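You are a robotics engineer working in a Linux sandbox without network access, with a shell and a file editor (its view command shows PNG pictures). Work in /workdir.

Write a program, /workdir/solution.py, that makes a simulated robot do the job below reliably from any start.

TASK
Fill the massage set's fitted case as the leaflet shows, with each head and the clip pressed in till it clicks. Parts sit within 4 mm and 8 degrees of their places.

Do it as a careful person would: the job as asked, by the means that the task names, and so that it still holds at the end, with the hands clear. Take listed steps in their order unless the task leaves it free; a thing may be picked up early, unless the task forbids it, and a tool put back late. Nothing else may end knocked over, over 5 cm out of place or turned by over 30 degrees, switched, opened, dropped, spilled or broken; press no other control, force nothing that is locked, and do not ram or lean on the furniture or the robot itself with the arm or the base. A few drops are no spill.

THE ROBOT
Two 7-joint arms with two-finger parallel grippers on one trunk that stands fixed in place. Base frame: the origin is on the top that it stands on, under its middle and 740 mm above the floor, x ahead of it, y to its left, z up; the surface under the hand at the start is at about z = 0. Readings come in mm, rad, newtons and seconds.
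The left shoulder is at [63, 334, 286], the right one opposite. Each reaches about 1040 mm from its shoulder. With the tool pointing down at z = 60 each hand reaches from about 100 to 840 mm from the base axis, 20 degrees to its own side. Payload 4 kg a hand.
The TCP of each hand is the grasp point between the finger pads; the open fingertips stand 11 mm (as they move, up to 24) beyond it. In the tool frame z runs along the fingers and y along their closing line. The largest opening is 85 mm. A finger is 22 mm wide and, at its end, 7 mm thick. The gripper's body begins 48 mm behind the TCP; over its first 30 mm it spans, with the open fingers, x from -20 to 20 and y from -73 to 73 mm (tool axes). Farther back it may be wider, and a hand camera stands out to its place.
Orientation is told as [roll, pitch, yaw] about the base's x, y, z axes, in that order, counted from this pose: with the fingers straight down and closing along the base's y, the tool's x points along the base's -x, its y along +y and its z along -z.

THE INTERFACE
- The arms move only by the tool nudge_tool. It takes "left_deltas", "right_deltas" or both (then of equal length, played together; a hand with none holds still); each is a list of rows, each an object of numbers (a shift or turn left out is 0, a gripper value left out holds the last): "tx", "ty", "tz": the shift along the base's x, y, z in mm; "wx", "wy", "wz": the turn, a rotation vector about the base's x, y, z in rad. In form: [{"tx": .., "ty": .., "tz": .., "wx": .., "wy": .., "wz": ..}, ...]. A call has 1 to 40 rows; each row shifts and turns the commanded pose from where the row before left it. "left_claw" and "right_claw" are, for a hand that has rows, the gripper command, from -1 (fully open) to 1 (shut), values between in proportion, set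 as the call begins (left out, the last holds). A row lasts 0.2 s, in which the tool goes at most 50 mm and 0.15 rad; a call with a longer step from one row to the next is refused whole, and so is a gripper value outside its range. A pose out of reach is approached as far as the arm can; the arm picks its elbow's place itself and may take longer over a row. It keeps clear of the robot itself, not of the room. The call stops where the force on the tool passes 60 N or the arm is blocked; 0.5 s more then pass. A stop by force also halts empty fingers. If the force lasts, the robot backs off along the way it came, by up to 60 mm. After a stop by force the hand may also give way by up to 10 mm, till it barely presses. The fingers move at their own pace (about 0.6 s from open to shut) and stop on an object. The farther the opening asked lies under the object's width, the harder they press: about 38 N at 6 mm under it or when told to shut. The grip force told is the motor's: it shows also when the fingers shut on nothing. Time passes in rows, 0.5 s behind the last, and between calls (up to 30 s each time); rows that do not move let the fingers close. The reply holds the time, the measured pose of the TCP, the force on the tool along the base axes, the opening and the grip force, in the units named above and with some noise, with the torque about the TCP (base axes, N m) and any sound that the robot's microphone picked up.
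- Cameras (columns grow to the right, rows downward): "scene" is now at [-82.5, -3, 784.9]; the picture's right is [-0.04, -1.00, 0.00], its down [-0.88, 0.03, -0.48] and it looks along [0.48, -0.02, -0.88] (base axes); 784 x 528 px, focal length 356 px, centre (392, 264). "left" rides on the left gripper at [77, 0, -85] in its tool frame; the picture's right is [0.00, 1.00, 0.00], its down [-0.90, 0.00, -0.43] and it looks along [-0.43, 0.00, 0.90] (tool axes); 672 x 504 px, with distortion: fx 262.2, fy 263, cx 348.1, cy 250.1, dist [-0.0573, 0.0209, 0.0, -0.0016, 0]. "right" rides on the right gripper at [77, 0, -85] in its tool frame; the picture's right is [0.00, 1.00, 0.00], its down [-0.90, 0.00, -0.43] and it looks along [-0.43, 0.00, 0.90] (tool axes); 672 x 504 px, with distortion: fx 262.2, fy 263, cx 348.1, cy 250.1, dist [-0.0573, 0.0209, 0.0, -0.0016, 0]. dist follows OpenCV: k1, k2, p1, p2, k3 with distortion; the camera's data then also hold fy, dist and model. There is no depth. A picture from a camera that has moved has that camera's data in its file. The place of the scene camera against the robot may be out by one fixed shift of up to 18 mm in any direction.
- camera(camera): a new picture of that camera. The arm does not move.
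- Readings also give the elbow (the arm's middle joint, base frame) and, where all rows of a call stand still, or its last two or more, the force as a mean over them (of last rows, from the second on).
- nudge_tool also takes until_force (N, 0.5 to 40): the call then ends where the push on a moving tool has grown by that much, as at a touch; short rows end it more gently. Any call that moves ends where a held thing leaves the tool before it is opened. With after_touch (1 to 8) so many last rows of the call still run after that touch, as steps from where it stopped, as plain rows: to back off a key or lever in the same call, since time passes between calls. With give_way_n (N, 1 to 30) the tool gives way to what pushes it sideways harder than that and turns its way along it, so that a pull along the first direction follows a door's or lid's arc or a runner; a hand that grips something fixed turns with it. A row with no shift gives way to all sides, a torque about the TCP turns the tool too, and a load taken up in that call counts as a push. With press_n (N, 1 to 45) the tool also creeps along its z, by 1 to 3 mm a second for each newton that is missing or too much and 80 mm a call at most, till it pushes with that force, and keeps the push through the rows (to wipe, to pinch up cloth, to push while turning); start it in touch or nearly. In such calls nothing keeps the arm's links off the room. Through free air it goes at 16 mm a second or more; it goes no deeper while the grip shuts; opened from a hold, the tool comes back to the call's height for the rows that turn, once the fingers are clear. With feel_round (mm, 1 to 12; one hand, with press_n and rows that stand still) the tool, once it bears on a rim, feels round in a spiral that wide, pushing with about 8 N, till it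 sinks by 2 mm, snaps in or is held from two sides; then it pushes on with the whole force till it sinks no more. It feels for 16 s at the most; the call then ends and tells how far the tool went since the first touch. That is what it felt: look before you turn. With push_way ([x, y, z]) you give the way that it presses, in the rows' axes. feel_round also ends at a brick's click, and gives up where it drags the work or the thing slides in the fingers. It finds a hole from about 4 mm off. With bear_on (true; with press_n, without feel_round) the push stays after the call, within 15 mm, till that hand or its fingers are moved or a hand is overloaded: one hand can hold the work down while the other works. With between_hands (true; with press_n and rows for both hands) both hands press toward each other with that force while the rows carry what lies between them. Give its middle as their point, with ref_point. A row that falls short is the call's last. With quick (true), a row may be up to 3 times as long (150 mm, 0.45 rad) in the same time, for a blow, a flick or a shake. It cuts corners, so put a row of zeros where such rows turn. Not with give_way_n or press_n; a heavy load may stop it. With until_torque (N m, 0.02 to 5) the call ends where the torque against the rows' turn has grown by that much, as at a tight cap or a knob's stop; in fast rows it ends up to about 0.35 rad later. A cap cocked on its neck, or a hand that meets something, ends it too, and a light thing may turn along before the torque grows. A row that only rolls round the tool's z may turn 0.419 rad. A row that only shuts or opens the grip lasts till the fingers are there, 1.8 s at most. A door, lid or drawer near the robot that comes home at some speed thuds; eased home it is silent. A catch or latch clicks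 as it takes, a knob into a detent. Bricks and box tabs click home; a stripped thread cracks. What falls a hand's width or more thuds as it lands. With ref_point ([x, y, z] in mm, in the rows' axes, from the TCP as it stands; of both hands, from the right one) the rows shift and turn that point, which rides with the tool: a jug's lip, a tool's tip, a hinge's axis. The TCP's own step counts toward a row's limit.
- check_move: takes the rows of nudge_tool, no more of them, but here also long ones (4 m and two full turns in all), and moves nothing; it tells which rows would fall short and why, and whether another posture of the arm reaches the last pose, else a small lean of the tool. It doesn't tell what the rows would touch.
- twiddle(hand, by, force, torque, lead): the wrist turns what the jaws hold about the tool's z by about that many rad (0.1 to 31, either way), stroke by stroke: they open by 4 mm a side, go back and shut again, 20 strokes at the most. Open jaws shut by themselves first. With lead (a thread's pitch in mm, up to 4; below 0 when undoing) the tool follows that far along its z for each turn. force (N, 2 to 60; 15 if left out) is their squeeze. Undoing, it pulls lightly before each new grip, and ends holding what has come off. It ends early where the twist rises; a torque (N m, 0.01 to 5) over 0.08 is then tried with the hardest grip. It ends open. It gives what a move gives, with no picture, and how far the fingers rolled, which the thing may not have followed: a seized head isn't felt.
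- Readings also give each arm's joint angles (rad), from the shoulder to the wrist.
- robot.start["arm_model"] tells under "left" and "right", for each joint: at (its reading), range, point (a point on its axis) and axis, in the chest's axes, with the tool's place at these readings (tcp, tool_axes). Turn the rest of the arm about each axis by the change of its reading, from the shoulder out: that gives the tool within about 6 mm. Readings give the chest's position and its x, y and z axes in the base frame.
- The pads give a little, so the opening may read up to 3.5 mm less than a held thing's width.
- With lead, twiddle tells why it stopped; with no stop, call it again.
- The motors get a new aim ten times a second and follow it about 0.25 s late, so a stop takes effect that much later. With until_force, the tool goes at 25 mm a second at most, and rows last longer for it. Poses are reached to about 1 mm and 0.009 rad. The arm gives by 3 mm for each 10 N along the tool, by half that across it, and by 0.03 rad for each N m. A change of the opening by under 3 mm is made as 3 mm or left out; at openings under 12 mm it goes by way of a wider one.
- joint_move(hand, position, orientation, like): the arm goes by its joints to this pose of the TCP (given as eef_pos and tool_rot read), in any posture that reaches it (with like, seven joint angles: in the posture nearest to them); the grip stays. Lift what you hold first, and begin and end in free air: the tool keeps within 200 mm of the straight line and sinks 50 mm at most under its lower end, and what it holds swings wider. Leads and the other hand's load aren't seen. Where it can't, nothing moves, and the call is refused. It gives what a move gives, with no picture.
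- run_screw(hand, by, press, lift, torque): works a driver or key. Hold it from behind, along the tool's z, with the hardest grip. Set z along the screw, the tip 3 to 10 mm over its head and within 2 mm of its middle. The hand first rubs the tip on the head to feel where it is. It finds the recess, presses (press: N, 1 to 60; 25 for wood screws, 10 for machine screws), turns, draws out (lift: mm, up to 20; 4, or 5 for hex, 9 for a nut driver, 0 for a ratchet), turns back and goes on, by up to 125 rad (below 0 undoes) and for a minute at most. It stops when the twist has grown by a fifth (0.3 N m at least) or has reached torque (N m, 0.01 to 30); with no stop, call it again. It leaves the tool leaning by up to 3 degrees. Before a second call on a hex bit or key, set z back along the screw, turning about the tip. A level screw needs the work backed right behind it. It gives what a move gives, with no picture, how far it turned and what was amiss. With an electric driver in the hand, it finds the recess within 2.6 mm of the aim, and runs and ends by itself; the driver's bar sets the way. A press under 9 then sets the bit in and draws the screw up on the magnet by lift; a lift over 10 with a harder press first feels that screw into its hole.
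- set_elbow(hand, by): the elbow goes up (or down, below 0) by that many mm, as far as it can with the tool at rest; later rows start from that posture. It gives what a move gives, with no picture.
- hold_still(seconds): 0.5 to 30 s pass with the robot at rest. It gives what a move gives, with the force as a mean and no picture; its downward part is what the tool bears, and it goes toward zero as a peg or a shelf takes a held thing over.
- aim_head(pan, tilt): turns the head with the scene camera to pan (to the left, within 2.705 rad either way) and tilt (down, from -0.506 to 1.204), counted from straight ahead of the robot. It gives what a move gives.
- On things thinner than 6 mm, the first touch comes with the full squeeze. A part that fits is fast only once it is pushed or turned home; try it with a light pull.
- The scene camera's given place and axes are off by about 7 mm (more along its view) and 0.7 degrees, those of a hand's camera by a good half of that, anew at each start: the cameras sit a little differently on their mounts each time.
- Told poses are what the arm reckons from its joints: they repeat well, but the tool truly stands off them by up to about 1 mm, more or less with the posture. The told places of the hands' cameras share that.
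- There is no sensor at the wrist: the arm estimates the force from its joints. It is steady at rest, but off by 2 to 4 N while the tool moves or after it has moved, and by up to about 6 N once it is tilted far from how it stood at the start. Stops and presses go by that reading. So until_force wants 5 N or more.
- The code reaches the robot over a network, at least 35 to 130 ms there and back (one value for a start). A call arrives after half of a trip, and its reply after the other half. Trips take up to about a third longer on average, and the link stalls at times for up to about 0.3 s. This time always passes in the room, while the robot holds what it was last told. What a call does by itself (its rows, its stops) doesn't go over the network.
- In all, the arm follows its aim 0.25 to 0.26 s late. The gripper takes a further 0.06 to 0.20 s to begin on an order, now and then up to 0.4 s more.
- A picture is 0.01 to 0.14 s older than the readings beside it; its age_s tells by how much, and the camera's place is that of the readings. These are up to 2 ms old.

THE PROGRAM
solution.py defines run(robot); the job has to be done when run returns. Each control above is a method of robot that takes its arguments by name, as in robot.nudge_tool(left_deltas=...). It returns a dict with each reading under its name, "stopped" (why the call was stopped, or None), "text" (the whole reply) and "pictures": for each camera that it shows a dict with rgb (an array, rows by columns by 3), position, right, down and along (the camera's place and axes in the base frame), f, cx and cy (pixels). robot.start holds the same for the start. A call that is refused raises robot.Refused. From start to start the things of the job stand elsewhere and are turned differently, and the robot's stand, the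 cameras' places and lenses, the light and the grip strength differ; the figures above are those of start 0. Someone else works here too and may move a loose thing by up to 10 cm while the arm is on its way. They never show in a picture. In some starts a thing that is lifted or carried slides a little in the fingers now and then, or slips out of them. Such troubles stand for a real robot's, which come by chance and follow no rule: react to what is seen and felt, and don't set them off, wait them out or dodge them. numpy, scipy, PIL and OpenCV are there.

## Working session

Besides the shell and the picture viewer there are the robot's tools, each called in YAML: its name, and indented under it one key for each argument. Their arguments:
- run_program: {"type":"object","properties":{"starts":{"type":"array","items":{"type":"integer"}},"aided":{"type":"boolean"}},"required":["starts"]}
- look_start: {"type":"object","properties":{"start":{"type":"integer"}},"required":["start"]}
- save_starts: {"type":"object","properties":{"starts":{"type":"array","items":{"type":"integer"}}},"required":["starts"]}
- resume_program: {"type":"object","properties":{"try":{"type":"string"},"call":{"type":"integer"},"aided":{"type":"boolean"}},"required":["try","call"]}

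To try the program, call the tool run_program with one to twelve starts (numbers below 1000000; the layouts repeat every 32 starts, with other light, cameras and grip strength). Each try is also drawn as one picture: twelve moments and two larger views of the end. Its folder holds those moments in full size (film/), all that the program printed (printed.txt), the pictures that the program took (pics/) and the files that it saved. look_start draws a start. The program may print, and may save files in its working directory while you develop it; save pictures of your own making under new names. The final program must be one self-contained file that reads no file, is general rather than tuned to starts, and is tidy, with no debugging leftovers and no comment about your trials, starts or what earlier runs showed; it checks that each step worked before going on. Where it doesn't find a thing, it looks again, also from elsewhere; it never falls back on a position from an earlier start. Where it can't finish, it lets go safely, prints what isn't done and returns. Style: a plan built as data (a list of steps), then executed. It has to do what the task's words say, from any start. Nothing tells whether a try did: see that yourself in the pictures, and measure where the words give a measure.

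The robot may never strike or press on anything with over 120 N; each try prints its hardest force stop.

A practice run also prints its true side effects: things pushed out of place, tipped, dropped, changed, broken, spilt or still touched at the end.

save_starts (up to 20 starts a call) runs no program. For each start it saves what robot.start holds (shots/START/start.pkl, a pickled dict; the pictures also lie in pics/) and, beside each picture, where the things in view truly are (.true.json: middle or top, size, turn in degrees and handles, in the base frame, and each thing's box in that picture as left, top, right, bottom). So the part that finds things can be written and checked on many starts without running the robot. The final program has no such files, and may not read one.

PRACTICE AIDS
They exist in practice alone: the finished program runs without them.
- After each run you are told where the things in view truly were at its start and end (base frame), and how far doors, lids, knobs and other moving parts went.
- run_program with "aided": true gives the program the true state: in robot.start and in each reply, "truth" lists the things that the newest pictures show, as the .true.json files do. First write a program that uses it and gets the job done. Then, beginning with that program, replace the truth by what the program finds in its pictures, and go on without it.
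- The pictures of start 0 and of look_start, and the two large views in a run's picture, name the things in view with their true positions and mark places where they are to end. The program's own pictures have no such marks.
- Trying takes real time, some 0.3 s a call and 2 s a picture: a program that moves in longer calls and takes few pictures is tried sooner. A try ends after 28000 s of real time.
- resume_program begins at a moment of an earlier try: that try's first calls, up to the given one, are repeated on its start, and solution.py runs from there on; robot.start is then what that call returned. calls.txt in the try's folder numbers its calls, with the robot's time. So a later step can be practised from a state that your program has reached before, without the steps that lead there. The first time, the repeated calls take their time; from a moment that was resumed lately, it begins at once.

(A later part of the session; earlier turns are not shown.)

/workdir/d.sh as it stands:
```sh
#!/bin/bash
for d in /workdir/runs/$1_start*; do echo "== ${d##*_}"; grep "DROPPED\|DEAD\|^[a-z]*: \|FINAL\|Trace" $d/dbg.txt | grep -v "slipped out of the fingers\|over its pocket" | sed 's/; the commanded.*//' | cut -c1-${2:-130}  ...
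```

```bash
cd /workdir && sed -n 60,175p src/1_geometry.py; cat src/3_vision.py
```

```text
def untwist(T):
    return np.r_[T[:3, 3], Rotation.from_matrix(T[:3, :3]).as_rotvec()]


def inverse(T):
    return pose(-T[:3, :3].T @ T[:3, 3], T[:3, :3].T)


def carry(T, points):
    return np.asarray(points, float) @ T[:3, :3].T + T[:3, 3]


def unit(v):
    return v / np.maximum(np.linalg.norm(v, axis=-1, keepdims=True), 1e-9)


def squared_up(axes):
    u, _, v = np.linalg.svd(np.asarray(axes, float))
    return u @ v


def apart(A, B):
    """Distance (mm) and angle (degrees) between two poses."""
    d = untwist(inverse(A) @ B)
    return np.linalg.norm(d[:3]), np.degrees(np.linalg.norm(d[3:]))


def within(A, B, distance, angle):
    return np.less(apart(A, B), (distance, angle)).all()


def angle_between(a, b):
    return np.degrees(np.arccos(np.clip(unit(a) @ unit(b), -1, 1)))


def yaw_of(T):
    return np.degrees(np.arctan2(T[1, 0], T[0, 0]))


def levelled(T):
    """The pose set down flat on the table."""
    return shift(T[0, 3], T[1, 3]) @ turn("z", yaw_of(T))


@dataclass
class Box:
    """A box about the origin of its frame, grown by a radius."""
    frame: np.ndarray
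    half: np.ndarray
    radius: float = 0.0

    def moved(self, T):
        return replace(self, frame=T @ self.frame)

    def distance(self, points):
        beyond = np.abs((points - self.frame[:3, 3]) @ self.frame[:3, :3]) - self.half
        x, y, z = np.moveaxis(beyond, -1, 0)
        outside = np.sqrt(np.maximum(x, 0) ** 2 + np.maximum(y, 0) ** 2 + np.maximum(z, 0) ** 2)
        return outside + np.minimum(np.maximum(np.maximum(x, y), z), 0) - self.radius

    def hides(self, eye, points, grow):
        """Which of the points lie behind the box, seen from the eye."""
        start = (eye - self.frame[:3, 3]) @ self.frame[:3, :3]
        way = (points - eye) @ self.frame[:3, :3] + 1e-9
        half = self.half + self.radius + grow
        a, b = ((-half - start) / way).T, ((half - start) / way).T
        enter, leave = np.maximum.reduce(np.minimum(a, b)), np.minimum.reduce(np.maximum(a, b))
        return (enter < leave) & (enter > 0) & (enter < 1 - 2 * grow / np.linalg.norm(way, axis=-1))

    def skin(self, pitch):
        """Points spread over the surface."""
        half = self.half + self.radius
        ticks = [np.linspace(-h, h, int(np.ceil(2 * h / pitch)) + 1) for h in half]
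        grid = np.stack(np.meshgrid(*ticks), -1).reshape(-1, 3)
        return carry(self.frame, grid[(np.abs(grid) > half - 1e-6).any(1)])


@dataclass
class TrimmedBox(Box):
    """A box whose edges are cut away by a cylinder about each of its axes."""
    radii: tuple = ()

    def distance(self, points):
        squares = ((points - self.frame[:3, 3]) @ self.frame[:3, :3]) ** 2
        return np.maximum(super().distance(points), (np.sqrt(squares @ (1 - np.eye(3))) - self.radii).max(-1))


def box_around(points):
    middle = (points.min(0) + points.max(0)) / 2
    radii = np.sqrt((points - middle) ** 2 @ (1 - np.eye(3))).max(0)
    return TrimmedBox(pose(middle), points.max(0) - middle, radii=radii)


def box(x, y, z, radius=0.0):
    low, high = np.sort(np.array([x, y, z], float)).T
    return Box(pose((low + high) / 2), (high - low) / 2, radius)


def capsule(a, b, radius):
    a, b = np.asarray(a, float), np.asarray(b, float)
    axes = Rotation.align_vectors([b - a], [[0, 0, 1]])[0].as_matrix()
    return Box(pose((a + b) / 2, axes), np.array([0, 0, np.linalg.norm(b - a) / 2]), radius)


def clearance(points, radii, boxes):
    """The least distance from the balls (..., n, 3) to any of the boxes, per set of balls."""
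    least = np.full(points.shape[:-2], 40.0)
    flat, reach = points.reshape(-1, 3), np.max(radii) + 40
    low, high = flat.min(0) - reach, flat.max(0) + reach
    for b in boxes:
        extent = np.abs(b.frame[:3, :3]) @ b.half + b.radius
        if (b.frame[:3, 3] + extent > low).all() and (b.frame[:3, 3] - extent < high).all():
            least = np.minimum(least, (b.distance(points) - radii).min(-1))
    return least


# ---------------------------------------------------------------------------- pictures

class View:
    """A picture with its camera, and the boxes that stand in its way."""

    def __init__(self, picture, camera, fix, blockers):
        self.camera, self.blockers = camera, blockers
        self.told = camera_pose(picture)
        self.eye = self.told @ fix
        self.focus = np.array([picture["f"], picture.get("fy", picture["f"])], float)
        self.centre = np.array([picture["cx"], picture["cy"]], float)
        self.bend = np.array(picture.get("dist", np.zeros(5)), float)
        rgb = np.asarray(picture["rgb"], np.float32)
        some = rgb[::4, ::4].reshape(-1, 3) + 1
        some = some[some.mean(1) > 0.6 * np.percentile(some.mean(1), 80)]
        cast = np.median(some / some.mean(1, keepdims=True), 0) * np.median(some.mean(1))
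        self.rgb = (rgb / cast).astype(np.float32)  # the table comes out near (1, 1, 1)
        self.grey = smooth(self.rgb.mean(2), 0.6)

    def project(self, points):
        local = (np.asarray(points, float) - self.eye[:3, 3]) @ self.eye[:3, :3]
        x, y = (np.clip(local[..., k] / np.maximum(local[..., 2], 1), -4, 4) for k in (0, 1))
        k1, k2, p1, p2, k3 = self.bend
        r2 = x * x + y * y
        radial = 1 + r2 * (k1 + r2 * (k2 + r2 * k3))
        return np.stack([x * radial + 2 * p1 * x * y + p2 * (r2 + 2 * x * x),
                         y * radial + p1 * (r2 + 2 * y * y) + 2 * p2 * x * y], -1) * self.focus + self.centre

    def ground(self, pixels, level):
        """The points at that height that the pixels show."""
        flat = (np.asarray(pixels, float).reshape(-1, 1, 2) - self.centre) / self.focus
        flat = cv2.undistortPoints(flat, np.eye(3), self.bend).reshape(-1, 2)
        rays = np.c_[flat, np.ones(len(flat))] @ self.eye[:3, :3].T
        points = self.eye[:3, 3] + rays * ((level - self.eye[2, 3]) / np.minimum(rays[:, 2:], -1e-3))
        return points.reshape(np.shape(pixels)[:-1] + (3,))

    def scale(self, points):
        """Pixels for each mm at those points."""
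        return self.focus[0] / np.maximum((points - self.eye[:3, 3]) @ self.eye[:3, 2], 1)

    def sees(self, points, others=(), grow=1.5):
        pixels = self.project(points)
        seen = ((pixels > 3) & (pixels < np.array(self.grey.shape[::-1]) - 4)).all(-1)
        for b in (*self.blockers, *others):
            seen[seen] = ~b.hides(self.eye[:3, 3], points[seen], grow)
        return seen

    def clear(self, others=()):
        """A picture that is 1 where nothing known stands in front of the table."""
        height, width = self.grey.shape
        pixels = np.stack(np.meshgrid(np.arange(0, width, 4), np.arange(0, height, 4)), -1) + 1.5
        seen = self.sees(self.ground(pixels, 0), others, grow=3)
        return cv2.resize(seen.astype(np.float32), (width, height), interpolation=cv2.INTER_NEAREST)

    @lru_cache(16)
    def cues(self, colour):
        """Pictures of which at least one falls at the edge of a thing of that colour."""
        if colour == DARK:
            return [-self.grey]
        if colour == METAL:
            return [self.grey, -self.grey]
        rgb = smooth(self.rgb, 0.6)
        if colour == WHITE:  # it may be shaded, but it is always warmer than the foam
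            return [self.grey, -self.grey, 1.5 * smooth(rgb[..., 0] - rgb[..., 2], 0.8)]
        pure = cv2.cvtColor(np.float32([[[colour, 1, 1]]]), cv2.COLOR_HSV2RGB)[0, 0]
        way = unit(pure - pure.mean())
        aside = np.cross(way, unit(np.ones(3))).astype(np.float32)
        return [np.maximum(rgb @ way - 1.2 * np.abs(rgb @ aside), 0) * 1.6]

    @lru_cache(56)
    def mask(self, colour):
        """From 0 to 1, how surely each pixel has that colour; with None, any that isn't the table's."""
        hue, strength, value = cv2.split(cv2.cvtColor(smooth(self.rgb, 0.7), cv2.COLOR_RGB2HSV))
        if colour == WHITE:  # where the table is as bright, it still stands out from its own shaded sides
            pale = np.float32((strength < 0.2) & (self.mask(DARK) < 0.9))
            light, area = (cv2.blur(image, (self.window(45),) * 2) + 1e-3 for image in (self.grey * pale, pale))
            mask = np.clip((self.grey * area / light - 1.02) / 0.08, 0, 1) * pale
        elif colour == DARK:
            shade = value / self.backdrop()
            darkest = np.maximum(cv2.erode(shade, np.ones((self.window(20),) * 2)), 0.25)
            mask = np.clip((0.82 - shade) / 0.27, 0, 1) * (strength * value < 0.12)
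            mask *= np.clip((darkest + 0.3 - shade) / 0.12, 0, 1)  # not the shadow around a dark thing
        elif colour is None:
            mask = (self.mask(DARK) > 0.85) | ((strength > 0.3) & (value > 0.2))
        else:
            off = np.abs((hue - colour + 180) % 360 - 180)
            mask = (off < (11 if colour < 60 else 22)) & (strength > 0.3) & (strength * value > 0.07)
        return mask.astype(np.float32)

    def backdrop(self):
        """The usual brightness around each pixel."""
        small = np.clip(self.grey[::4, ::4] * 120, 0, 255).astype(np.uint8)
        usual = cv2.medianBlur(small, self.window(55)).astype(np.float32) / 120
        return cv2.resize(np.maximum(usual, 0.5), self.grey.shape[::-1])

    def window(self, span):
        """An odd number of pixels that covers about that span of mm on the table."""
        return int(span * self.focus[0] / max(self.eye[2, 3] - 40, 120) / 2) * 2 + 1


def smooth(image, sigma):
    return cv2.GaussianBlur(image, (0, 0), sigma)


def camera_pose(picture):
    axes = np.column_stack([picture[k] for k in ("right", "down", "along")])
    return pose(picture["position"], squared_up(axes))


def sample(image, pixels, how=cv2.INTER_LINEAR):
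    if not np.size(pixels):
        return np.zeros(np.shape(pixels)[:-1], np.float32)
    grid = np.asarray(pixels, np.float32).reshape(len(pixels), -1, 2)
    return cv2.remap(image, grid, None, how, borderMode=cv2.BORDER_REPLICATE).reshape(np.shape(pixels)[:-1])


def steps_along(images, pixels, ways, reach):
    """Where one of the images falls most steeply along each way: the offset, and by how much."""
    offsets = np.arange(-reach - 1.5, reach + 1.6, 0.25)
    spots = pixels[:, None] + ways[:, None] * offsets[:, None]
    lines = np.array([sample(image, spots, cv2.INTER_CUBIC) for image in images])
    fall = (lines[..., :-8] - lines[..., 8:]).max(0)
    offsets = offsets[4:-4]
    best = (fall * (1 - 0.4 * (offsets / reach) ** 2))[:, 1:-1].argmax(1) + 1
    rows = np.arange(len(best))
    for _ in range(2):
        best = np.clip(best + np.stack([fall[rows, best + k] for k in (-1, 0, 1)]).argmax(0) - 1,
                       1, len(offsets) - 2)
    a, b, c = (fall[rows, best + k] for k in (-1, 0, 1))
    return offsets[best] + 0.25 * np.clip(0.5 * (c - a) / np.maximum(2 * b - a - c, 1e-6), -1, 1), b


@dataclass
class Edges:
    """Points of a model's outline in one view, with how far outside them the true edge lies."""
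    view: View
    points: np.ndarray
    ways: np.ndarray
    offsets: np.ndarray
    falls: np.ndarray

    def slopes(self, frame):
        """How the offsets shrink as the model shifts and turns in that frame."""
        here = self.view.project(self.points)
        push = np.stack([((self.view.project(self.points + 0.1 * axis) - here) * self.ways).sum(1) * 10
                         for axis in frame[:3, :3].T], 1)
        return np.c_[push, np.cross(carry(inverse(frame), self.points), push)]

    def weights(self, reach):
        sure = np.clip((self.falls - 0.03) / 0.08, 0, 1)
        return sure / (1 + (self.offsets / max(0.3 * reach, 0.5)) ** 2) ** 1.5

    def matched(self):
        return (self.falls > 0.045) & (np.abs(self.offsets) < np.maximum(1.3, 0.6 * self.view.scale(self.points)))


def sheet_edges(border, normal, T, view, reach, others=()):
    """The edges of a light, flat sheet, given as points on its border and the ways inward."""
    points, inward, normal = carry(T, border[0]), border[1] @ T[:3, :3].T, T[:3, :3] @ normal
    seen = view.sees(points + 0.5 * normal, others, grow=3)
    points, inward = points[seen], inward[seen]
    pixels = view.project(points)
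    edge = unit(view.project(points + 0.1 * np.cross(inward, normal)) - pixels)
    ways = np.c_[edge[:, 1], -edge[:, 0]]
    ways *= np.sign(((pixels - view.project(points + 0.1 * inward)) * ways).sum(1))[:, None]
    return Edges(view, points, ways, *steps_along([view.grey], pixels, ways, reach))


case_edges = partial(sheet_edges, FOAM_EDGES, (0, 0, 1))
leaflet_edges = partial(sheet_edges, LEAFLET_EDGES, -LEAN[:3, 0])


def hulls(part, T, view):
    """Each piece's outline in the picture: its corners there and in space."""
    for solid, colour in part.pieces:
        points = carry(T, solid)
        pixels = view.project(points)
        order = cv2.convexHull(pixels.astype(np.float32), returnPoints=False)[:, 0]
        yield pixels[order], points[order], colour


def part_edges(part, T, view, reach, others=(), darks=()):
    """The part's outline, but for what the `others` hide and what is dark before the `darks`."""
    shapes = list(hulls(part, T, view))
    sides = [np.roll(pixels, -1, 0) - pixels for pixels, _, _ in shapes]
    normals = [unit(np.c_[side[:, 1], -side[:, 0]]) for side in sides]
    found = []
    for k, (pixels, corners, colour) in enumerate(shapes):
        if colour == PLAIN:
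            continue
        run = np.r_[0, np.cumsum(np.linalg.norm(sides[k], axis=1) + 1e-9)]
        marks = np.arange(0.5, run[-1], max(2.0, run[-1] / 150))
        side = np.searchsorted(run, marks) - 1
        share = ((marks - run[side]) / np.diff(run)[side])[:, None]
        points = corners[side] * (1 - share) + np.roll(corners, -1, 0)[side] * share
        spots, ways = view.project(points), normals[k][side]
        free = view.sees(points, others)
        if colour == DARK:
            free &= view.sees(10 * points - 9 * view.eye[:3, 3], darks)
        for j, (other, _, _) in enumerate(shapes):
            if j != k:
                free &= (((spots + 1.5 * ways)[:, None] - other) * normals[j]).sum(2).max(1) > 0.3
        found.append((points[free], ways[free], *steps_along(view.cues(colour), spots[free], ways[free], reach)))
    return Edges(view, *map(np.concatenate, zip(*found)))


@dataclass
class Fit:
    pose: np.ndarray
    total: int  # how many points of the outline are in sight
    count: int  # how many of them lie on an edge

    @property
    def share(self):
        return self.count / max(self.total, 1)

    def good(self, share=0.6, count=25):
        return self.share >= share and self.count >= count


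def fit(edges_of, T, views, frame, slack, reaches, range_doubt=0.0):
    """Moves a model from the pose T onto its edges in the views.

    It may shift (mm) and turn (degrees) by about `slack` along and about the axes of `frame`.
    Later views may stand off against the first by the arms' small errors, and the model's
    apparent size tells its distance from a camera to no better than `range_doubt` mm.
    """
    doubts = [np.diag(np.r_[slack[:3], np.radians(slack[3:])] ** 2)]
    for k, view in enumerate(views):
        ray = unit(carry(inverse(frame), view.eye[:3, 3]))
        doubts.append((0.9 if k else 0.02) ** 2 * np.eye(3) + range_doubt ** 2 * np.outer(ray, ray))
    stiffness = np.linalg.inv(block_diag(*doubts))
    moved = np.zeros(len(stiffness))

    def measure(reach):
        for view, off in zip(views, moved[6:].reshape(-1, 3)):
            yield edges_of(frame @ pose(off) @ twist(moved[:6]) @ inverse(frame) @ T, view, reach)

    for reach in reaches:
        normal, pull = stiffness, -stiffness @ moved
        for k, edges in enumerate(measure(reach)):
            slopes = np.zeros((len(edges.points), len(moved)))
            slopes[:, :6] = edges.slopes(frame @ pose(moved[:3]))
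            slopes[:, 3 * k + 6:3 * k + 9] = slopes[:, :3]
            weighted = slopes.T * edges.weights(reach)
            normal, pull = normal + weighted @ slopes, pull + weighted @ edges.offsets
        moved += np.linalg.solve(normal, pull)
    matched = np.concatenate([edges.matched() for edges in measure(2.5)])
    return Fit(frame @ twist(moved[:6]) @ inverse(frame) @ T, len(matched), matched.sum())


# How many pixels away an edge is looked for, round by round.
FROM_AFAR, FROM_NEARBY = (12, 10, 8, 6, 4, 3, 2, 2), (7, 5, 3, 2, 2)
ON_A_SURFACE = np.array([20, 20, 0.3, 0.1, 0.1, 20])
SEEN_ASKEW = np.array([20, 20, 10, 1, 1, 20])  # by a camera whose pose is not known well


def fit_case(case, views, others=(), slack=ON_A_SURFACE):
    return fit(partial(case_edges, others=others), case, views, case, slack, FROM_NEARBY)


def fit_part(part, T, views, others=(), darks=(), reaches=FROM_NEARBY, slack=ON_A_SURFACE, frame=None):
    frame = pose(carry(T, part.middle)) if frame is None else frame
    edges_of = partial(part_edges, part, others=others, darks=darks)
    found = fit(edges_of, T, views, frame, slack, reaches, range_doubt=2.5)
    if not part.turns:  # a round part's turn about its own axis doesn't show
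        found.pose = found.pose @ turn("z", -yaw_of(inverse(T) @ found.pose))
    return found
```

```bash
cd /workdir && cat src/5_finding.py
```

```text
# ---------------------------------------------------------------------------- finding things

GRID = 4  # the spacing of a grid over the table
XS, YS = np.arange(-100, 860, GRID), np.arange(-860, 900, GRID)


def lay_out(view, images, level, xs=XS, ys=YS):
    """The view's images as seen from straight above, on a grid at that level."""
    pixels = view.project(np.stack(np.meshgrid(xs, ys, [level], indexing="ij"), -1)[:, :, 0])
    return [sample(image, pixels) for image in images]


@lru_cache(None)
def case_pattern(yaw):
    """The case from above, on the grid: light foam within a dark rim and around dark pockets."""
    def draw(image, corners, value):
        fine = corners @ turn("z", yaw)[:2, :2].T * 2 / GRID + 116.5
        cv2.fillPoly(image, [np.round(16 * fine[:, ::-1]).astype(np.int32)], value, shift=4)

    pattern, inside = np.zeros((2, 232, 232), np.float32)
    draw(inside, rectangle(0, 0, 382, 232), 1)
    draw(pattern, FOAM, 1)
    for pocket in POCKETS:
        draw(pattern, pocket, 0)
    pattern = inside * (pattern - smooth(pattern, 8) / np.maximum(smooth(inside, 8), 1e-3))
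    return cv2.resize(pattern, (116, 116), interpolation=cv2.INTER_AREA)


def find_case(view, others=(), near=None):
    """The case's fit in the view: anywhere, or turned much like the pose `near` and close to it."""
    light, seen = lay_out(view, [np.log(view.grey + 0.05), view.clear(others)], FOAM_TOP)
    light = seen * np.clip(light - smooth(light * seen, 4) / (smooth(seen, 4) + 1e-3), -0.25, 0.25)
    yaws, allowed = range(0, 360, 3), 1
    if near is not None:
        yaws = round(yaw_of(near) / 3) * 3 + np.arange(-3, 4, 3)
        allowed = np.hypot(XS[:, None] - near[0, 3], YS - near[1, 3]) < 50
    guesses = []
    for yaw in yaws:
        score = cv2.filter2D(light, -1, case_pattern(yaw % 360), borderType=cv2.BORDER_CONSTANT) * allowed
        i, j = np.unravel_index(score.argmax(), score.shape)
        guesses.append((score[i, j], XS[i], YS[j], yaw))
    _, x, y, yaw = max(guesses)
    return fit_case(shift(x, y) @ turn("z", yaw), [view], others, slack=SEEN_ASKEW)


def calibrate(case, views):
    """The case's pose, and how each camera truly sits against its told pose, from the case's edges."""
    cameras = sorted({view.camera for view in views})
    slack = [[30, 30, 0.05, 2e-4, 2e-4, 0.1]]
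    slack += [[20 if camera == "scene" else 6] * 3 + [0.012] * 3 for camera in cameras]
    slack += [[0.6] * 3 + [0.0015] * 3] * len(views)
    stiffness = 1 / np.ravel(slack) ** 2
    moved = np.zeros((len(slack), 6))
    for _ in range(3):
        normal, pull = np.diag(stiffness), -stiffness * moved.ravel()
        here = case @ twist(moved[0])
        for k, view in enumerate(views):
            blocks = [1 + cameras.index(view.camera), 1 + len(cameras) + k]
            view.eye = view.told @ twist(moved[blocks].sum(0))
            seen = fit_case(here, [view], slack=SEEN_ASKEW) if moved.any() else find_case(view, near=here)
            if seen.good():
                edges = case_edges(seen.pose, view, 2)
                slopes = np.zeros((len(edges.points), len(slack), 6))
                slopes[:, 0], slopes[:, blocks] = edges.slopes(here), -edges.slopes(view.eye)[:, None]
                offsets = edges.offsets + slopes[:, 0] @ untwist(inverse(here) @ seen.pose)
                slopes = slopes.reshape(len(offsets), -1)
                weighted = slopes.T * edges.weights(2) * 4
                normal, pull = normal + weighted @ slopes, pull + weighted @ offsets
        moved += np.linalg.solve(normal, pull).reshape(-1, 6)
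    fixes = {camera: twist(moved[1 + k]) for k, camera in enumerate(cameras)}
    for view in views:
        view.eye = view.told @ fixes[view.camera]
    return levelled(case @ twist(moved[0])), fixes


def find_leaflets(views, earlier):
    """The poses of the leaflets that stand at the back of the table; the `earlier` ones are tried too."""
    feet = np.array(list(product(range(400, 660, 10), range(-1200, 520, 10), (-3, 0, 3))), float)
    turns = Rotation.from_euler("z", feet[:, 2], degrees=True).as_matrix().transpose(0, 2, 1)
    border, inward = (v[np.arange(len(v)) // 4 % 2 == 0] for v in LEAFLET_EDGES)
    inner, outer = ((border + s * inward) @ turns + (feet * (1, 1, 0))[:, None] for s in (7, -7))
    contrast, seen = 0, 1
    for view in views:
        light, clear = np.log(cv2.dilate(view.grey, np.ones((3, 3))) + 0.05), view.clear()
        near, far = view.project(inner), view.project(outer)
        both = sample(clear, near) * sample(clear, far)
        contrast, seen = contrast + both * np.clip(sample(light, near) - sample(light, far), -0.15, 0.15), seen + both
    found = []
    for _ in range(2):
        def vacant(y):
            return np.all([np.abs(y - leaflet.pose[1, 3]) > 430 for leaflet in found], 0)
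        score, guesses = (contrast / seen).sum(1) + 10 * vacant(feet[:, 1]), [T for T in earlier if vacant(T[1, 3])]
        for _ in range(9):
            x, y, yaw = feet[score.argmax()]
            score[(np.abs(feet - (x, y, yaw)) < (15, 25, 1)).all(1)] = -np.inf
            guesses.append(shift(x, y) @ turn("z", yaw))
        slack = ON_A_SURFACE * (1, 1, 1, 1, 1, 0.2)
        fits = [fit(leaflet_edges, T, views, T, slack, (9, 7, 5, 3, 3)) for T in guesses]
        found.append(max(fits, key=lambda leaflet: leaflet.share * leaflet.count))
    return [leaflet.pose for k, leaflet in enumerate(found) if k == 0 or leaflet.good(0.45, 15)]


def find_walls(views, others):
    """The x of the back wall and the y of the left one, from the dark seams at their feet."""
    depth, weight = np.zeros((2, 2, len(XS), len(YS)))
    for view in views:
        light, seen = lay_out(view, [np.log(view.grey + 0.05), view.clear(others)], 0)
        seen = cv2.erode(seen, np.ones((9, 9)))
        for axis in (0, 1):
            beside = np.minimum(np.roll(light, 4, axis), np.roll(light, -4, axis))
            depth[axis] += seen * np.clip(beside - light, -0.05, 0.15)
            weight[axis] += seen
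    back = np.sum(depth[0], 1) / (np.sum(weight[0], 1) + 150)
    x = XS[np.argmax(back * (XS > 600))]
    rows = XS < x
    left = np.sum(depth[1][rows], 0) / (np.sum(weight[1][rows], 0) + 60)
    return x, YS[np.argmax(left * (YS > 400))]


def showing(points, colour):
    """The corners of that portion of a piece that shows its colour: white is bright only on top."""
    return points[points[:, 2] > points[:, 2].mean()] if colour == WHITE else points


def stencils(part, T, eye, spot, pitch, half):
    """For each of the part's colours, weights that are high on its image and low just around it.

    The image is the one cast from the eye onto a level grid, centred on the spot.
    """
    def draw(points, shade):
        cast = eye + (points - eye) * (spot[2] - eye[2]) / np.minimum(points[:, 2:] - eye[2], -1)
        cells = np.round(16 * ((cast - spot)[:, 1::-1] / pitch + half)).astype(np.int32)
        cv2.fillConvexPoly(paint, cv2.convexHull(cells), shade, shift=4)

    paint = np.zeros((2 * half + 1,) * 2, np.uint8)
    solids = [(carry(T, solid), colour) for solid, colour in part.pieces]
    for points, colour in sorted(solids, key=lambda s: -np.linalg.norm(s[0].mean(0) - eye)):
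        if colour in part.colours:
            draw(showing(points, colour), part.colours.index(colour) + 2)
        else:
            draw(points, 0 if WHITE in part.colours else 1)  # it is darker than white, else of no known shade
    ring = (cv2.dilate(paint, np.ones((5, 5))) > 0) & (paint == 0)
    rim = cv2.erode(paint, np.ones((5, 5))) == 0
    inside = [(paint == k + 2) * (1 + 2 * rim) for k in range(len(part.colours))]
    return [(own / (own.sum() + 2) - ring / (ring.sum() + 1)).astype(np.float32) for own in inside]


class Search:
    """Looks for parts in a set of views, past the things that are known already."""

    def __init__(self, views, others):
        self.views, self.others = views, others
        self.clear = [view.clear(others) for view in views]

    def agreed(self, colour, level):
        """On the grid: which share of the views that see a cell show the colour there, and their number."""
        shown, seen = np.sum([lay_out(view, [view.mask(colour) * clear, clear], level)
                              for view, clear in zip(self.views, self.clear)], 0)
        return shown / np.maximum(seen, 0.7), seen

    def find(self, part, rests, level, measure, where):
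        """The part's likeliest pose, lying at that level in one of those ways, as (worth, pose or None).

        `where` tells whether a spot comes into question, and `measure` fits the part to the views.
        """
        usual = part.resting((0, 0), 0, rests[0], level)
        solid, colour = part.pieces[0]
        share = self.agreed(colour, showing(carry(usual, solid), colour)[:, 2].mean())[0]
        share = smooth(share, part.size / 4 / GRID) - 0.7 * smooth(share, part.size * 0.8 / GRID)
        peaks = np.argwhere((share > 0.12) & (share == cv2.dilate(share, np.ones((11, 11)))))
        spots = []
        for i, j in sorted(peaks, key=lambda cell: -share[tuple(cell)]):
            spot = np.array([XS[i], YS[j], carry(usual, part.middle)[2]])
            if where(spot) and all(np.linalg.norm(spot - other) > 25 for other in spots):
                spots.append(spot)
        guesses = [guess for spot in spots[:30] for guess in self.match(part, rests, spot, level)]
        best = (0, None)
        for k, (score, T, views) in enumerate(sorted(guesses, key=lambda guess: -guess[0])[:8]):
            middle = pose(carry(T, part.middle))
            for yaw in (0, -12, 12) if k < 2 else (0,):
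                found = measure(part, middle @ turn("z", yaw) @ inverse(middle) @ T, views, reaches=FROM_AFAR)
                worth = min(score, 0.9) * found.share * found.count / (found.count + 80)
                if worth > max(best[0], 0.1) and found.good(0.4, 20):
                    best = worth, found.pose
                if found.good(0.8):
                    break
        return best

    def match(self, part, rests, spot, level):
        """The best (score, pose, views) near that spot for each way of resting and of pointing."""
        pitch = part.size / 18
        half, reach = 30, 12
        ticks = pitch * np.arange(-half - reach, half + reach + 1)
        patches = []
        for view, clear in zip(self.views, self.clear):
            seen, *masks = lay_out(view, [clear, *map(view.mask, part.colours)], spot[2],
                                   spot[0] + ticks, spot[1] + ticks)
            ray = view.eye[:3, 3] - spot
            worth = seen[half:-half, half:-half].mean() ** 2 * min(view.focus[0] * ray[2] / (ray @ ray), 0.8)
            if worth > 0.04:
                patches.append((worth, view, [(mask - 0.5) * seen for mask in masks], seen))
        patches = sorted(patches, key=lambda patch: -patch[0])[:4]
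        best = []
        for rest in rests if patches else ():
            guesses = []
            for yaw in range(0, 360, 12):
                T = part.resting(spot, yaw, rest, level)
                score, total = 0, 0
                for worth, view, masks, seen in patches:
                    for mask, stencil in zip(masks, stencils(part, T, view.eye[:3, 3], spot, pitch, half)):
                        score += worth * cv2.matchTemplate(mask, stencil, cv2.TM_CCORR)
                        total += worth * (0.1 + 0.45 * np.sum(np.abs(stencil) * seen[reach:-reach, reach:-reach]))
                i, j = np.unravel_index(score.argmax(), score.shape)
                guesses.append((score[i, j] / total, shift((i - reach) * pitch, (j - reach) * pitch) @ T))
            least = 0.8 * max(score for score, _ in guesses)
            while guesses:
                score, T = max(guesses, key=lambda guess: guess[0])
                best.append((score, T, [patch[1] for patch in patches]))
                guesses = [(s, P) for s, P in guesses if s > least and P[:3, 2] @ T[:3, 2] < 0.3]
        return best

    def clutter(self):
        """Boxes around whatever else the views agree to stand on the table."""
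        boxes = []
        for level, top in ((12, 32), (40, 62), (65, 90)):
            share, seen = self.agreed(None, level)
            there = cv2.morphologyEx(np.uint8((share > 0.75) & (seen > 1.5)), cv2.MORPH_CLOSE, np.ones((5, 5)))
            cells = np.argwhere(there)
            points = np.c_[XS[cells[:, 0]], YS[cells[:, 1]], np.full(len(cells), 12)]
            for b in (*self.others, *STAND):
                there[tuple(cells[b.distance(points) < 14].T)] = 0
            for outline in cv2.findContours(there, cv2.RETR_EXTERNAL, cv2.CHAIN_APPROX_SIMPLE)[0]:
                (i, j), sides, yaw = cv2.minAreaRect(np.ascontiguousarray(outline[:, 0, ::-1]))
                if min(sides) * GRID > 8:
                    frame = shift(XS[0] + i * GRID, YS[0] + j * GRID, top / 2) @ turn("z", yaw)
                    boxes.append(Box(frame, np.r_[np.array(sides) * GRID / 2 + 4, top / 2]))
        return boxes


def sight(view, points, others):
    """How well the view shows each point on the table, from 0 to 1."""
    rays = view.eye[:3, 3] - points
    sharpness = view.focus[0] * rays[:, 2] ** 2 / np.linalg.norm(rays, axis=1) ** 3
    return view.sees(points, others, grow=5) * np.minimum(sharpness / 0.5, 1)
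```

run_program:
  starts: [144,145,146,147,148,149,150,151,152,153,154]
  aided: true

```text
start 144: the program ran to its end; ended at 906 s after 469 calls; force stops 0; side effects: none; picture: runs/045_start144/film.png
truly, at the start (base frame, mm): fitted case middle [380.0, 105.0, 15.0], turned -91.0 degrees; display massage gun middle [292.0, 486.0, 24.0], turned 151.0 degrees; battery pack middle [483.0, 432.0, 18.0], turned -34.0 degrees; charger middle [319.0, -252.0, 32.0], turned -8.0 degrees; oil bottle middle [449.0, -392.0, 38.0], turned 65.0 degrees; ball head middle [236.0, -312.0, 16.0], turned -83.0 degrees; flat head middle [309.0, -167.0, 15.0], turned -120.0 degrees; bullet head middle [408.0, -156.0, 12.0], turned 39.0 degrees; fork head middle [199.0, -171.0, 10.0], turned 149.0 degrees; cushion head middle [167.0, -26.0, 18.0], turned -41.0 degrees; wedge head middle [561.0, -324.0, 11.0], turned -49.0 degrees; dome head middle [359.0, -315.0, 14.0], turned -168.0 degrees; holding clip middle [107.0, 220.0, 10.0], turned -108.0 degrees; leaflet middle [633.0, 38.0, 133.0], turned -92.0 degrees; bulb cage middle [365.0, -475.0, 38.0], turned -90.0 degrees
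truly, at the end (base frame, mm): fitted case middle [380.0, 105.0, 15.0], turned -91.0 degrees; display massage gun middle [354.0, 186.0, 36.0], turned -92.0 degrees; battery pack middle [330.0, 66.0, 30.0], turned -91.0 degrees; charger middle [299.0, -17.0, 44.0], turned 89.0 degrees; oil bottle middle [371.0, -19.0, 50.0], turned 122.0 degrees; ball head middle [465.0, 257.0, 45.0], turned -92.0 degrees; flat head middle [464.0, 206.0, 38.0], turned -128.0 degrees; bullet head middle [463.0, 154.0, 46.0], turned -135.0 degrees; fork head middle [462.0, 103.0, 45.0], turned 89.0 degrees; cushion head middle [460.0, 52.0, 41.0], turned 179.0 degrees; wedge head middle [459.0, 1.0, 45.0], turned 88.0 degrees; dome head middle [458.0, -50.0, 38.0], turned 90.0 degrees; holding clip middle [337.0, 219.0, 39.0], turned 88.0 degrees; leaflet middle [633.0, 38.0, 133.0], turned -92.0 degrees
The case is filled.
calls 469 clock 905.5 real 1684 cpu 163

start 145: the program ran to its end; ended at 962 s after 472 calls; force stops 0; side effects: none; picture: runs/045_start145/film.png
truly, at the start (base frame, mm): fitted case middle [278.0, 122.0, 15.0], turned 180.0 degrees; display massage gun middle [247.0, 460.0, 24.0], turned 23.0 degrees; battery pack middle [538.0, 391.0, 18.0], turned -34.0 degrees; charger middle [430.0, -280.0, 32.0], turned 42.0 degrees; oil bottle middle [117.0, -145.0, 38.0], turned -163.0 degrees; ball head middle [424.0, -79.0, 16.0], turned 49.0 degrees; flat head middle [553.0, -225.0, 15.0], turned 13.0 degrees; bullet head middle [351.0, -366.0, 12.0], turned -166.0 degrees; fork head middle [481.0, -411.0, 10.0], turned -30.0 degrees; cushion head middle [502.0, -318.0, 18.0], turned 120.0 degrees; wedge head middle [307.0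, -140.0, 11.0], turned 98.0 degrees; dome head middle [426.0, -182.0, 14.0], turned 90.0 degrees; holding clip middle [422.0, 345.0, 10.0], turned -105.0 degrees; leaflet middle [615.0, 48.0, 133.0], turned -94.0 degrees; bulb cage middle [365.0, -475.0, 38.0], turned -90.0 degrees; pink shade middle [265.0, -475.0, 9.0], turned -90.0 degrees
truly, at the end (base frame, mm): fitted case middle [278.0, 122.0, 15.0], turned 180.0 degrees; display massage gun middle [358.0, 150.0, 36.0], turned -180.0 degrees; battery pack middle [238.0, 171.0, 30.0], turned 0.0 degrees; charger middle [154.0, 200.0, 44.0], turned -180.0 degrees; oil bottle middle [154.0, 126.0, 50.0], turned -151.0 degrees; ball head middle [431.0, 39.0, 45.0], turned -134.0 degrees; flat head middle [380.0, 39.0, 38.0], turned 136.0 degrees; bullet head middle [329.0, 40.0, 46.0], turned -90.0 degrees; fork head middle [278.0, 40.0, 45.0], turned 0.0 degrees; cushion head middle [227.0, 40.0, 41.0], turned 89.0 degrees; wedge head middle [176.0, 40.0, 45.0], turned 180.0 degrees; dome head middle [125.0, 40.0, 38.0], turned -93.0 degrees; holding clip middle [390.0, 166.0, 39.0], turned 179.0 degrees; leaflet middle [615.0, 48.0, 133.0], turned -94.0 degrees
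The case is filled.
calls 472 clock 960.7 real 1713 cpu 176

start 146: the program ran to its end; ended at 1000 s after 497 calls; force stops 0; side effects: none; picture: runs/045_start146/film.png
truly, at the start (base frame, mm): fitted case middle [333.0, 158.0, 15.0], turned -95.0 degrees; display massage gun middle [236.0, 558.0, 24.0], turned 141.0 degrees; battery pack middle [411.0, 527.0, 18.0], turned -174.0 degrees; charger middle [408.0, -341.0, 32.0], turned -124.0 degrees; oil bottle middle [549.0, -208.0, 38.0], turned -138.0 degrees; ball head middle [421.0, -228.0, 16.0], turned 14.0 degrees; flat head middle [446.0, -154.0, 15.0], turned -168.0 degrees; bullet head middle [65.0, -182.0, 12.0], turned -57.0 degrees; fork head middle [150.0, -46.0, 10.0], turned -1.0 degrees; cushion head middle [328.0, -220.0, 18.0], turned 174.0 degrees; wedge head middle [366.0, -110.0, 11.0], turned 103.0 degrees; dome head middle [313.0, -344.0, 14.0], turned -170.0 degrees; holding clip middle [45.0, 234.0, 10.0], turned 4.0 degrees; leaflet middle [587.0, 106.0, 133.0], turned -88.0 degrees; bulb cage middle [315.0, -425.0, 38.0], turned -90.0 degrees; bulb cage middle [315.0, -515.0, 38.0], turned -90.0 degrees
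truly, at the end (base frame, mm): fitted case middle [333.0, 158.0, 15.0], turned -95.0 degrees; display massage gun middle [311.0, 240.0, 36.0], turned -95.0 degrees; battery pack middle [281.0, 122.0, 30.0], turned 85.0 degrees; charger middle [245.0, 40.0, 44.0], turned -95.0 degrees; oil bottle middle [318.0, 35.0, 50.0], turned -128.0 degrees; ball head middle [427.0, 304.0, 45.0], turned -94.0 degrees; flat head middle [423.0, 253.0, 38.0], turned -130.0 degrees; bullet head middle [419.0, 203.0, 46.0], turned 29.0 degrees; fork head middle [414.0, 151.0, 45.0], turned 86.0 degrees; cushion head middle [410.0, 101.0, 41.0], turned 176.0 degrees; wedge head middle [406.0, 50.0, 45.0], turned 85.0 degrees; dome head middle [402.0, -1.0, 38.0], turned -95.0 degrees; holding clip middle [297.0, 273.0, 39.0], turned 85.0 degrees; leaflet middle [587.0, 106.0, 133.0], turned -88.0 degrees
The case is filled.
calls 497 clock 998.8 real 1727 cpu 177

start 147: the program ran to its end; ended at 860 s after 460 calls; force stops 0; side effects: none; picture: runs/045_start147/film.png
truly, at the start (base frame, mm): fitted case middle [391.0, 169.0, 15.0], turned -87.0 degrees; display massage gun middle [154.0, 517.0, 24.0], turned -10.0 degrees; battery pack middle [542.0, 553.0, 18.0], turned 156.0 degrees; charger middle [125.0, 19.0, 32.0], turned -22.0 degrees; oil bottle middle [267.0, -110.0, 38.0], turned 137.0 degrees; ball head middle [194.0, -195.0, 16.0], turned -28.0 degrees; flat head middle [396.0, -94.0, 15.0], turned 113.0 degrees; bullet head middle [449.0, -276.0, 12.0], turned 47.0 degrees; fork head middle [211.0, 55.0, 10.0], turned -106.0 degrees; cushion head middle [410.0, -182.0, 18.0], turned 85.0 degrees; wedge head middle [257.0,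 -281.0, 11.0], turned -21.0 degrees; dome head middle [533.0, -195.0, 14.0], turned -115.0 degrees; holding clip middle [418.0, 474.0, 10.0], turned 65.0 degrees; leaflet middle [647.0, 133.0, 133.0], turned -90.0 degrees; bulb cage middle [365.0, -375.0, 38.0], turned -90.0 degrees
truly, at the end (base frame, mm): fitted case middle [391.0, 169.0, 15.0], turned -87.0 degrees; display massage gun middle [358.0, 248.0, 36.0], turned -87.0 degrees; battery pack middle [344.0, 126.0, 30.0], turned 93.0 degrees; charger middle [320.0, 40.0, 44.0], turned -87.0 degrees; oil bottle middle [394.0, 44.0, 50.0], turned 149.0 degrees; ball head middle [465.0, 326.0, 45.0], turned -87.0 degrees; flat head middle [468.0, 275.0, 38.0], turned -126.0 degrees; bullet head middle [470.0, 224.0, 46.0], turned -178.0 degrees; fork head middle [473.0, 173.0, 45.0], turned 93.0 degrees; cushion head middle [476.0, 123.0, 41.0], turned -177.0 degrees; wedge head middle [478.0, 71.0, 45.0], turned 93.0 degrees; dome head middle [481.0, 21.0, 38.0], turned -165.0 degrees; holding clip middle [340.0, 278.0, 39.0], turned 93.0 degrees; leaflet middle [647.0, 133.0, 133.0], turned -90.0 degrees
The case is filled.
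calls 460 clock 859.3 real 1685 cpu 160

start 148: the program ran to its end; ended at 962 s after 474 calls; force stops 0; side effects: none; picture: runs/045_start148/film.png
truly, at the start (base frame, mm): fitted case middle [367.0, -33.0, 15.0], turned -91.0 degrees; display massage gun middle [274.0, 342.0, 24.0], turned 143.0 degrees; battery pack middle [511.0, 416.0, 18.0], turned 127.0 degrees; charger middle [312.0, -418.0, 32.0], turned -179.0 degrees; oil bottle middle [518.0, -305.0, 38.0], turned 116.0 degrees; ball head middle [206.0, -432.0, 16.0], turned 23.0 degrees; flat head middle [458.0, -386.0, 15.0], turned -52.0 degrees; bullet head middle [525.0, -414.0, 12.0], turned -63.0 degrees; fork head middle [648.0, -417.0, 10.0], turned -60.0 degrees; cushion head middle [290.0, -362.0, 18.0], turned -168.0 degrees; wedge head middle [499.0, -549.0, 11.0], turned 40.0 degrees; dome head middle [248.0, -261.0, 14.0], turned 161.0 degrees; holding clip middle [497.0, 263.0, 10.0], turned 135.0 degrees; yellow shade middle [265.0, -765.0, 9.0], turned -90.0 degrees; bulb cage middle [365.0, -665.0, 38.0], turned -90.0 degrees; green shade middle [265.0, -670.0, 9.0], turned -90.0 degrees
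truly, at the end (base frame, mm): fitted case middle [367.0, -33.0, 15.0], turned -91.0 degrees; display massage gun middle [341.0, 48.0, 36.0], turned -90.0 degrees; battery pack middle [318.0, -74.0, 30.0], turned 89.0 degrees; charger middle [287.0, -156.0, 44.0], turned -91.0 degrees; oil bottle middle [359.0, -157.0, 50.0], turned 169.0 degrees; ball head middle [451.0, 119.0, 45.0], turned 133.0 degrees; flat head middle [450.0, 68.0, 38.0], turned 136.0 degrees; bullet head middle [449.0, 17.0, 46.0], turned 179.0 degrees; fork head middle [449.0, -34.0, 45.0], turned 90.0 degrees; cushion head middle [448.0, -85.0, 41.0], turned 180.0 degrees; wedge head middle [448.0, -136.0, 45.0], turned 89.0 degrees; dome head middle [447.0, -187.0, 38.0], turned -180.0 degrees; holding clip middle [323.0, 80.0, 39.0], turned 89.0 degrees; bulb cage middle [365.0, -575.0, 38.0], turned -90.0 degrees; leaflet middle [620.0, -35.0, 133.0], turned -88.0 degrees
The case is filled.
calls 474 clock 960.5 real 1710 cpu 163

start 149: the simulator could not run this start; take another

start 150: the program ran to its end; ended at 936 s after 471 calls; force stops 0; side effects: none; picture: runs/045_start150/film.png
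truly, at the start (base frame, mm): fitted case middle [303.0, 125.0, 15.0], turned 77.0 degrees; display massage gun middle [231.0, 500.0, 24.0], turned -97.0 degrees; battery pack middle [583.0, 559.0, 18.0], turned 2.0 degrees; charger middle [180.0, -243.0, 32.0], turned -2.0 degrees; oil bottle middle [346.0, -134.0, 38.0], turned 25.0 degrees; ball head middle [661.0, -273.0, 16.0], turned -93.0 degrees; flat head middle [332.0, -255.0, 15.0], turned -74.0 degrees; bullet head middle [237.0, -318.0, 12.0], turned 67.0 degrees; fork head middle [435.0, -178.0, 10.0], turned -1.0 degrees; cushion head middle [468.0, -381.0, 18.0], turned 106.0 degrees; wedge head middle [82.0, -61.0, 11.0], turned -80.0 degrees; dome head middle [507.0, -118.0, 14.0], turned -89.0 degrees; holding clip middle [511.0, 439.0, 10.0], turned 163.0 degrees; leaflet middle [629.0, 151.0, 133.0], turned -93.0 degrees; bulb cage middle [365.0, -425.0, 38.0], turned -90.0 degrees; bulb cage middle [365.0, -515.0, 38.0], turned -90.0 degrees
truly, at the end (base frame, mm): fitted case middle [303.0, 125.0, 15.0], turned 77.0 degrees; display massage gun middle [311.0, 40.0, 36.0], turned 77.0 degrees; battery pack middle [360.0, 154.0, 30.0], turned -104.0 degrees; charger middle [406.0, 229.0, 44.0], turned 77.0 degrees; oil bottle middle [337.0, 246.0, 50.0], turned 6.0 degrees; ball head middle [188.0, -5.0, 45.0], turned 76.0 degrees; flat head middle [200.0, 45.0, 38.0], turned -148.0 degrees; bullet head middle [212.0, 95.0, 46.0], turned -149.0 degrees; fork head middle [223.0, 144.0, 45.0], turned 77.0 degrees; cushion head middle [235.0, 194.0, 41.0], turned 167.0 degrees; wedge head middle [246.0, 244.0, 45.0], turned 77.0 degrees; dome head middle [258.0, 293.0, 38.0], turned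 167.0 degrees; holding clip middle [321.0, 6.0, 39.0], turned 77.0 degrees; leaflet middle [629.0, 151.0, 133.0], turned -93.0 degrees
The case is filled.
calls 471 clock 935.2 real 1717 cpu 175

start 151: the program ran to its end; ended at 916 s after 466 calls; force stops 0; side effects: none; picture: runs/045_start151/film.png
truly, at the start (base frame, mm): fitted case middle [375.0, 94.0, 15.0], turned -91.0 degrees; display massage gun middle [309.0, 512.0, 24.0], turned 40.0 degrees; battery pack middle [540.0, 384.0, 18.0], turned 65.0 degrees; charger middle [394.0, -344.0, 32.0], turned 130.0 degrees; oil bottle middle [261.0, -397.0, 38.0], turned 12.0 degrees; ball head middle [522.0, -354.0, 16.0], turned -47.0 degrees; flat head middle [201.0, -83.0, 15.0], turned -42.0 degrees; bullet head middle [427.0, -207.0, 12.0], turned 164.0 degrees; fork head middle [546.0, -215.0, 10.0], turned 145.0 degrees; cushion head middle [312.0, -180.0, 18.0], turned -54.0 degrees; wedge head middle [238.0, -162.0, 11.0], turned 159.0 degrees; dome head middle [238.0, -287.0, 14.0], turned 32.0 degrees; holding clip middle [181.0, 299.0, 10.0], turned 13.0 degrees; leaflet middle [617.0, 75.0, 133.0], turned -92.0 degrees; bulb cage middle [365.0, -475.0, 38.0], turned -90.0 degrees; bulb cage middle [365.0, -565.0, 38.0], turned -90.0 degrees
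truly, at the end (base frame, mm): fitted case middle [375.0, 95.0, 15.0], turned -91.0 degrees; display massage gun middle [351.0, 176.0, 36.0], turned -91.0 degrees; battery pack middle [325.0, 54.0, 30.0], turned 89.0 degrees; charger middle [295.0, -28.0, 44.0], turned -91.0 degrees; oil bottle middle [368.0, -30.0, 50.0], turned 65.0 degrees; ball head middle [460.0, 246.0, 45.0], turned -91.0 degrees; flat head middle [458.0, 195.0, 38.0], turned -136.0 degrees; bullet head middle [458.0, 144.0, 46.0], turned 179.0 degrees; fork head middle [457.0, 93.0, 45.0], turned 89.0 degrees; cushion head middle [456.0, 42.0, 41.0], turned 179.0 degrees; wedge head middle [455.0, -9.0, 45.0], turned 89.0 degrees; dome head middle [454.0, -60.0, 38.0], turned 177.0 degrees; holding clip middle [332.0, 207.0, 39.0], turned 89.0 degrees; leaflet middle [617.0, 75.0, 133.0], turned -92.0 degrees
The case is filled.
calls 466 clock 914.8 real 1696 cpu 166

start 152: the program ran to its end; ended at 869 s after 453 calls; force stops 0; side effects: none; picture: runs/045_start152/film.png
truly, at the start (base frame, mm): fitted case middle [378.0, -11.0, 15.0], turned -96.0 degrees; display massage gun middle [312.0, 412.0, 24.0], turned -173.0 degrees; battery pack middle [565.0, 393.0, 18.0], turned -41.0 degrees; charger middle [133.0, -258.0, 32.0], turned 99.0 degrees; oil bottle middle [415.0, -372.0, 38.0], turned -27.0 degrees; ball head middle [185.0, -417.0, 16.0], turned -159.0 degrees; flat head middle [565.0, -393.0, 15.0], turned -155.0 degrees; bullet head middle [478.0, -392.0, 12.0], turned -105.0 degrees; fork head middle [303.0, -270.0, 10.0], turned 159.0 degrees; cushion head middle [441.0, -497.0, 18.0], turned -166.0 degrees; wedge head middle [288.0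, -376.0, 11.0], turned -130.0 degrees; dome head middle [116.0, -178.0, 14.0], turned 178.0 degrees; holding clip middle [148.0, -76.0, 10.0], turned -135.0 degrees; bulb cage middle [365.0, -575.0, 38.0], turned -90.0 degrees; bulb cage middle [365.0, -665.0, 38.0], turned -90.0 degrees; bulb cage middle [465.0, -720.0, 38.0], turned -90.0 degrees
truly, at the end (base frame, mm): fitted case middle [378.0, -11.0, 15.0], turned -96.0 degrees; display massage gun middle [359.0, 71.0, 36.0], turned -96.0 degrees; battery pack middle [324.0, -47.0, 30.0], turned -96.0 degrees; charger middle [289.0, -127.0, 44.0], turned 83.0 degrees; oil bottle middle [359.0, -134.0, 50.0], turned 48.0 degrees; ball head middle [474.0, 132.0, 45.0], turned -141.0 degrees; flat head middle [470.0, 82.0, 38.0], turned 119.0 degrees; bullet head middle [464.0, 31.0, 46.0], turned -174.0 degrees; fork head middle [459.0, -20.0, 45.0], turned 85.0 degrees; cushion head middle [455.0, -70.0, 41.0], turned 179.0 degrees; wedge head middle [449.0, -121.0, 45.0], turned 85.0 degrees; dome head middle [444.0, -171.0, 38.0], turned -173.0 degrees; holding clip middle [344.0, 105.0, 39.0], turned 85.0 degrees; leaflet middle [645.0, -81.0, 133.0], turned -90.0 degrees
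The case is filled.
calls 453 clock 868.2 real 1713 cpu 180

start 153: the simulator could not run this start; take another

start 154: the simulator could not run this start; take another
```

```bash
cd /workdir && ./d.sh 045 110
```

```text
== start144
 1 FINAL OK gun 0.6/0/1 clip 1.1/0/1 ball 0.6/1/0 flat 0.5/2/0 bullet 0.6/0/0 fork 0.6/0/0 cushion 1.2/0/0 wedge 
== start145
 1 FINAL OK gun 0.7/0/0 clip 1.0/0/1 ball 1.0/0/0 flat 1.0/1/0 bullet 0.0/1/0 fork 0.0/1/0 cushion 0.0/1/0 wedge 
== start146
 1 bullet: the bullet is not where it was
 1 FINAL OK gun 1.4/0/0 clip 1.1/0/0 ball 1.3/1/0 flat 0.8/1/0 bullet 1.3/1/0 fork 0.7/0/1 cushion 1.0/0/0 wedge 
== start147
 1 FINAL OK gun 0.8/0/0 clip 0.6/0/0 ball 0.1/0/0 flat 0.5/1/0 bullet 0.3/1/0 fork 0.3/0/0 cushion 0.8/0/0 wedge 
== start148
 1 FINAL OK gun 0.6/0/1 clip 1.0/0/0 ball 0.8/0/0 flat 0.9/1/0 bullet 1.0/0/0 fork 0.4/0/1 cushion 0.4/1/0 wedge 
== start149
== start150
 1 FINAL OK gun 1.1/0/0 clip 0.7/0/0 ball 0.9/0/0 flat 1.0/1/0 bullet 1.3/2/0 fork 0.6/0/0 cushion 1.0/1/0 wedge 
== start151
 1 FINAL OK gun 2.6/0/0 clip 0.9/0/0 ball 0.6/0/0 flat 0.9/1/0 bullet 0.6/1/0 fork 0.6/1/0 cushion 0.6/1/0 wedge 
== start152
 1 FINAL OK gun 1.3/0/0 clip 1.0/0/1 ball 1.7/1/0 flat 0.2/1/0 bullet 0.9/1/0 fork 0.7/0/1 cushion 0.8/1/0 wedge 
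== start153
== start154
grep: /workdir/runs/045_start149/dbg.txt: No such file or directory
grep: /workdir/runs/045_start153/dbg.txt: No such file or directory
grep: /workdir/runs/045_start154/dbg.txt: No such file or directory
```

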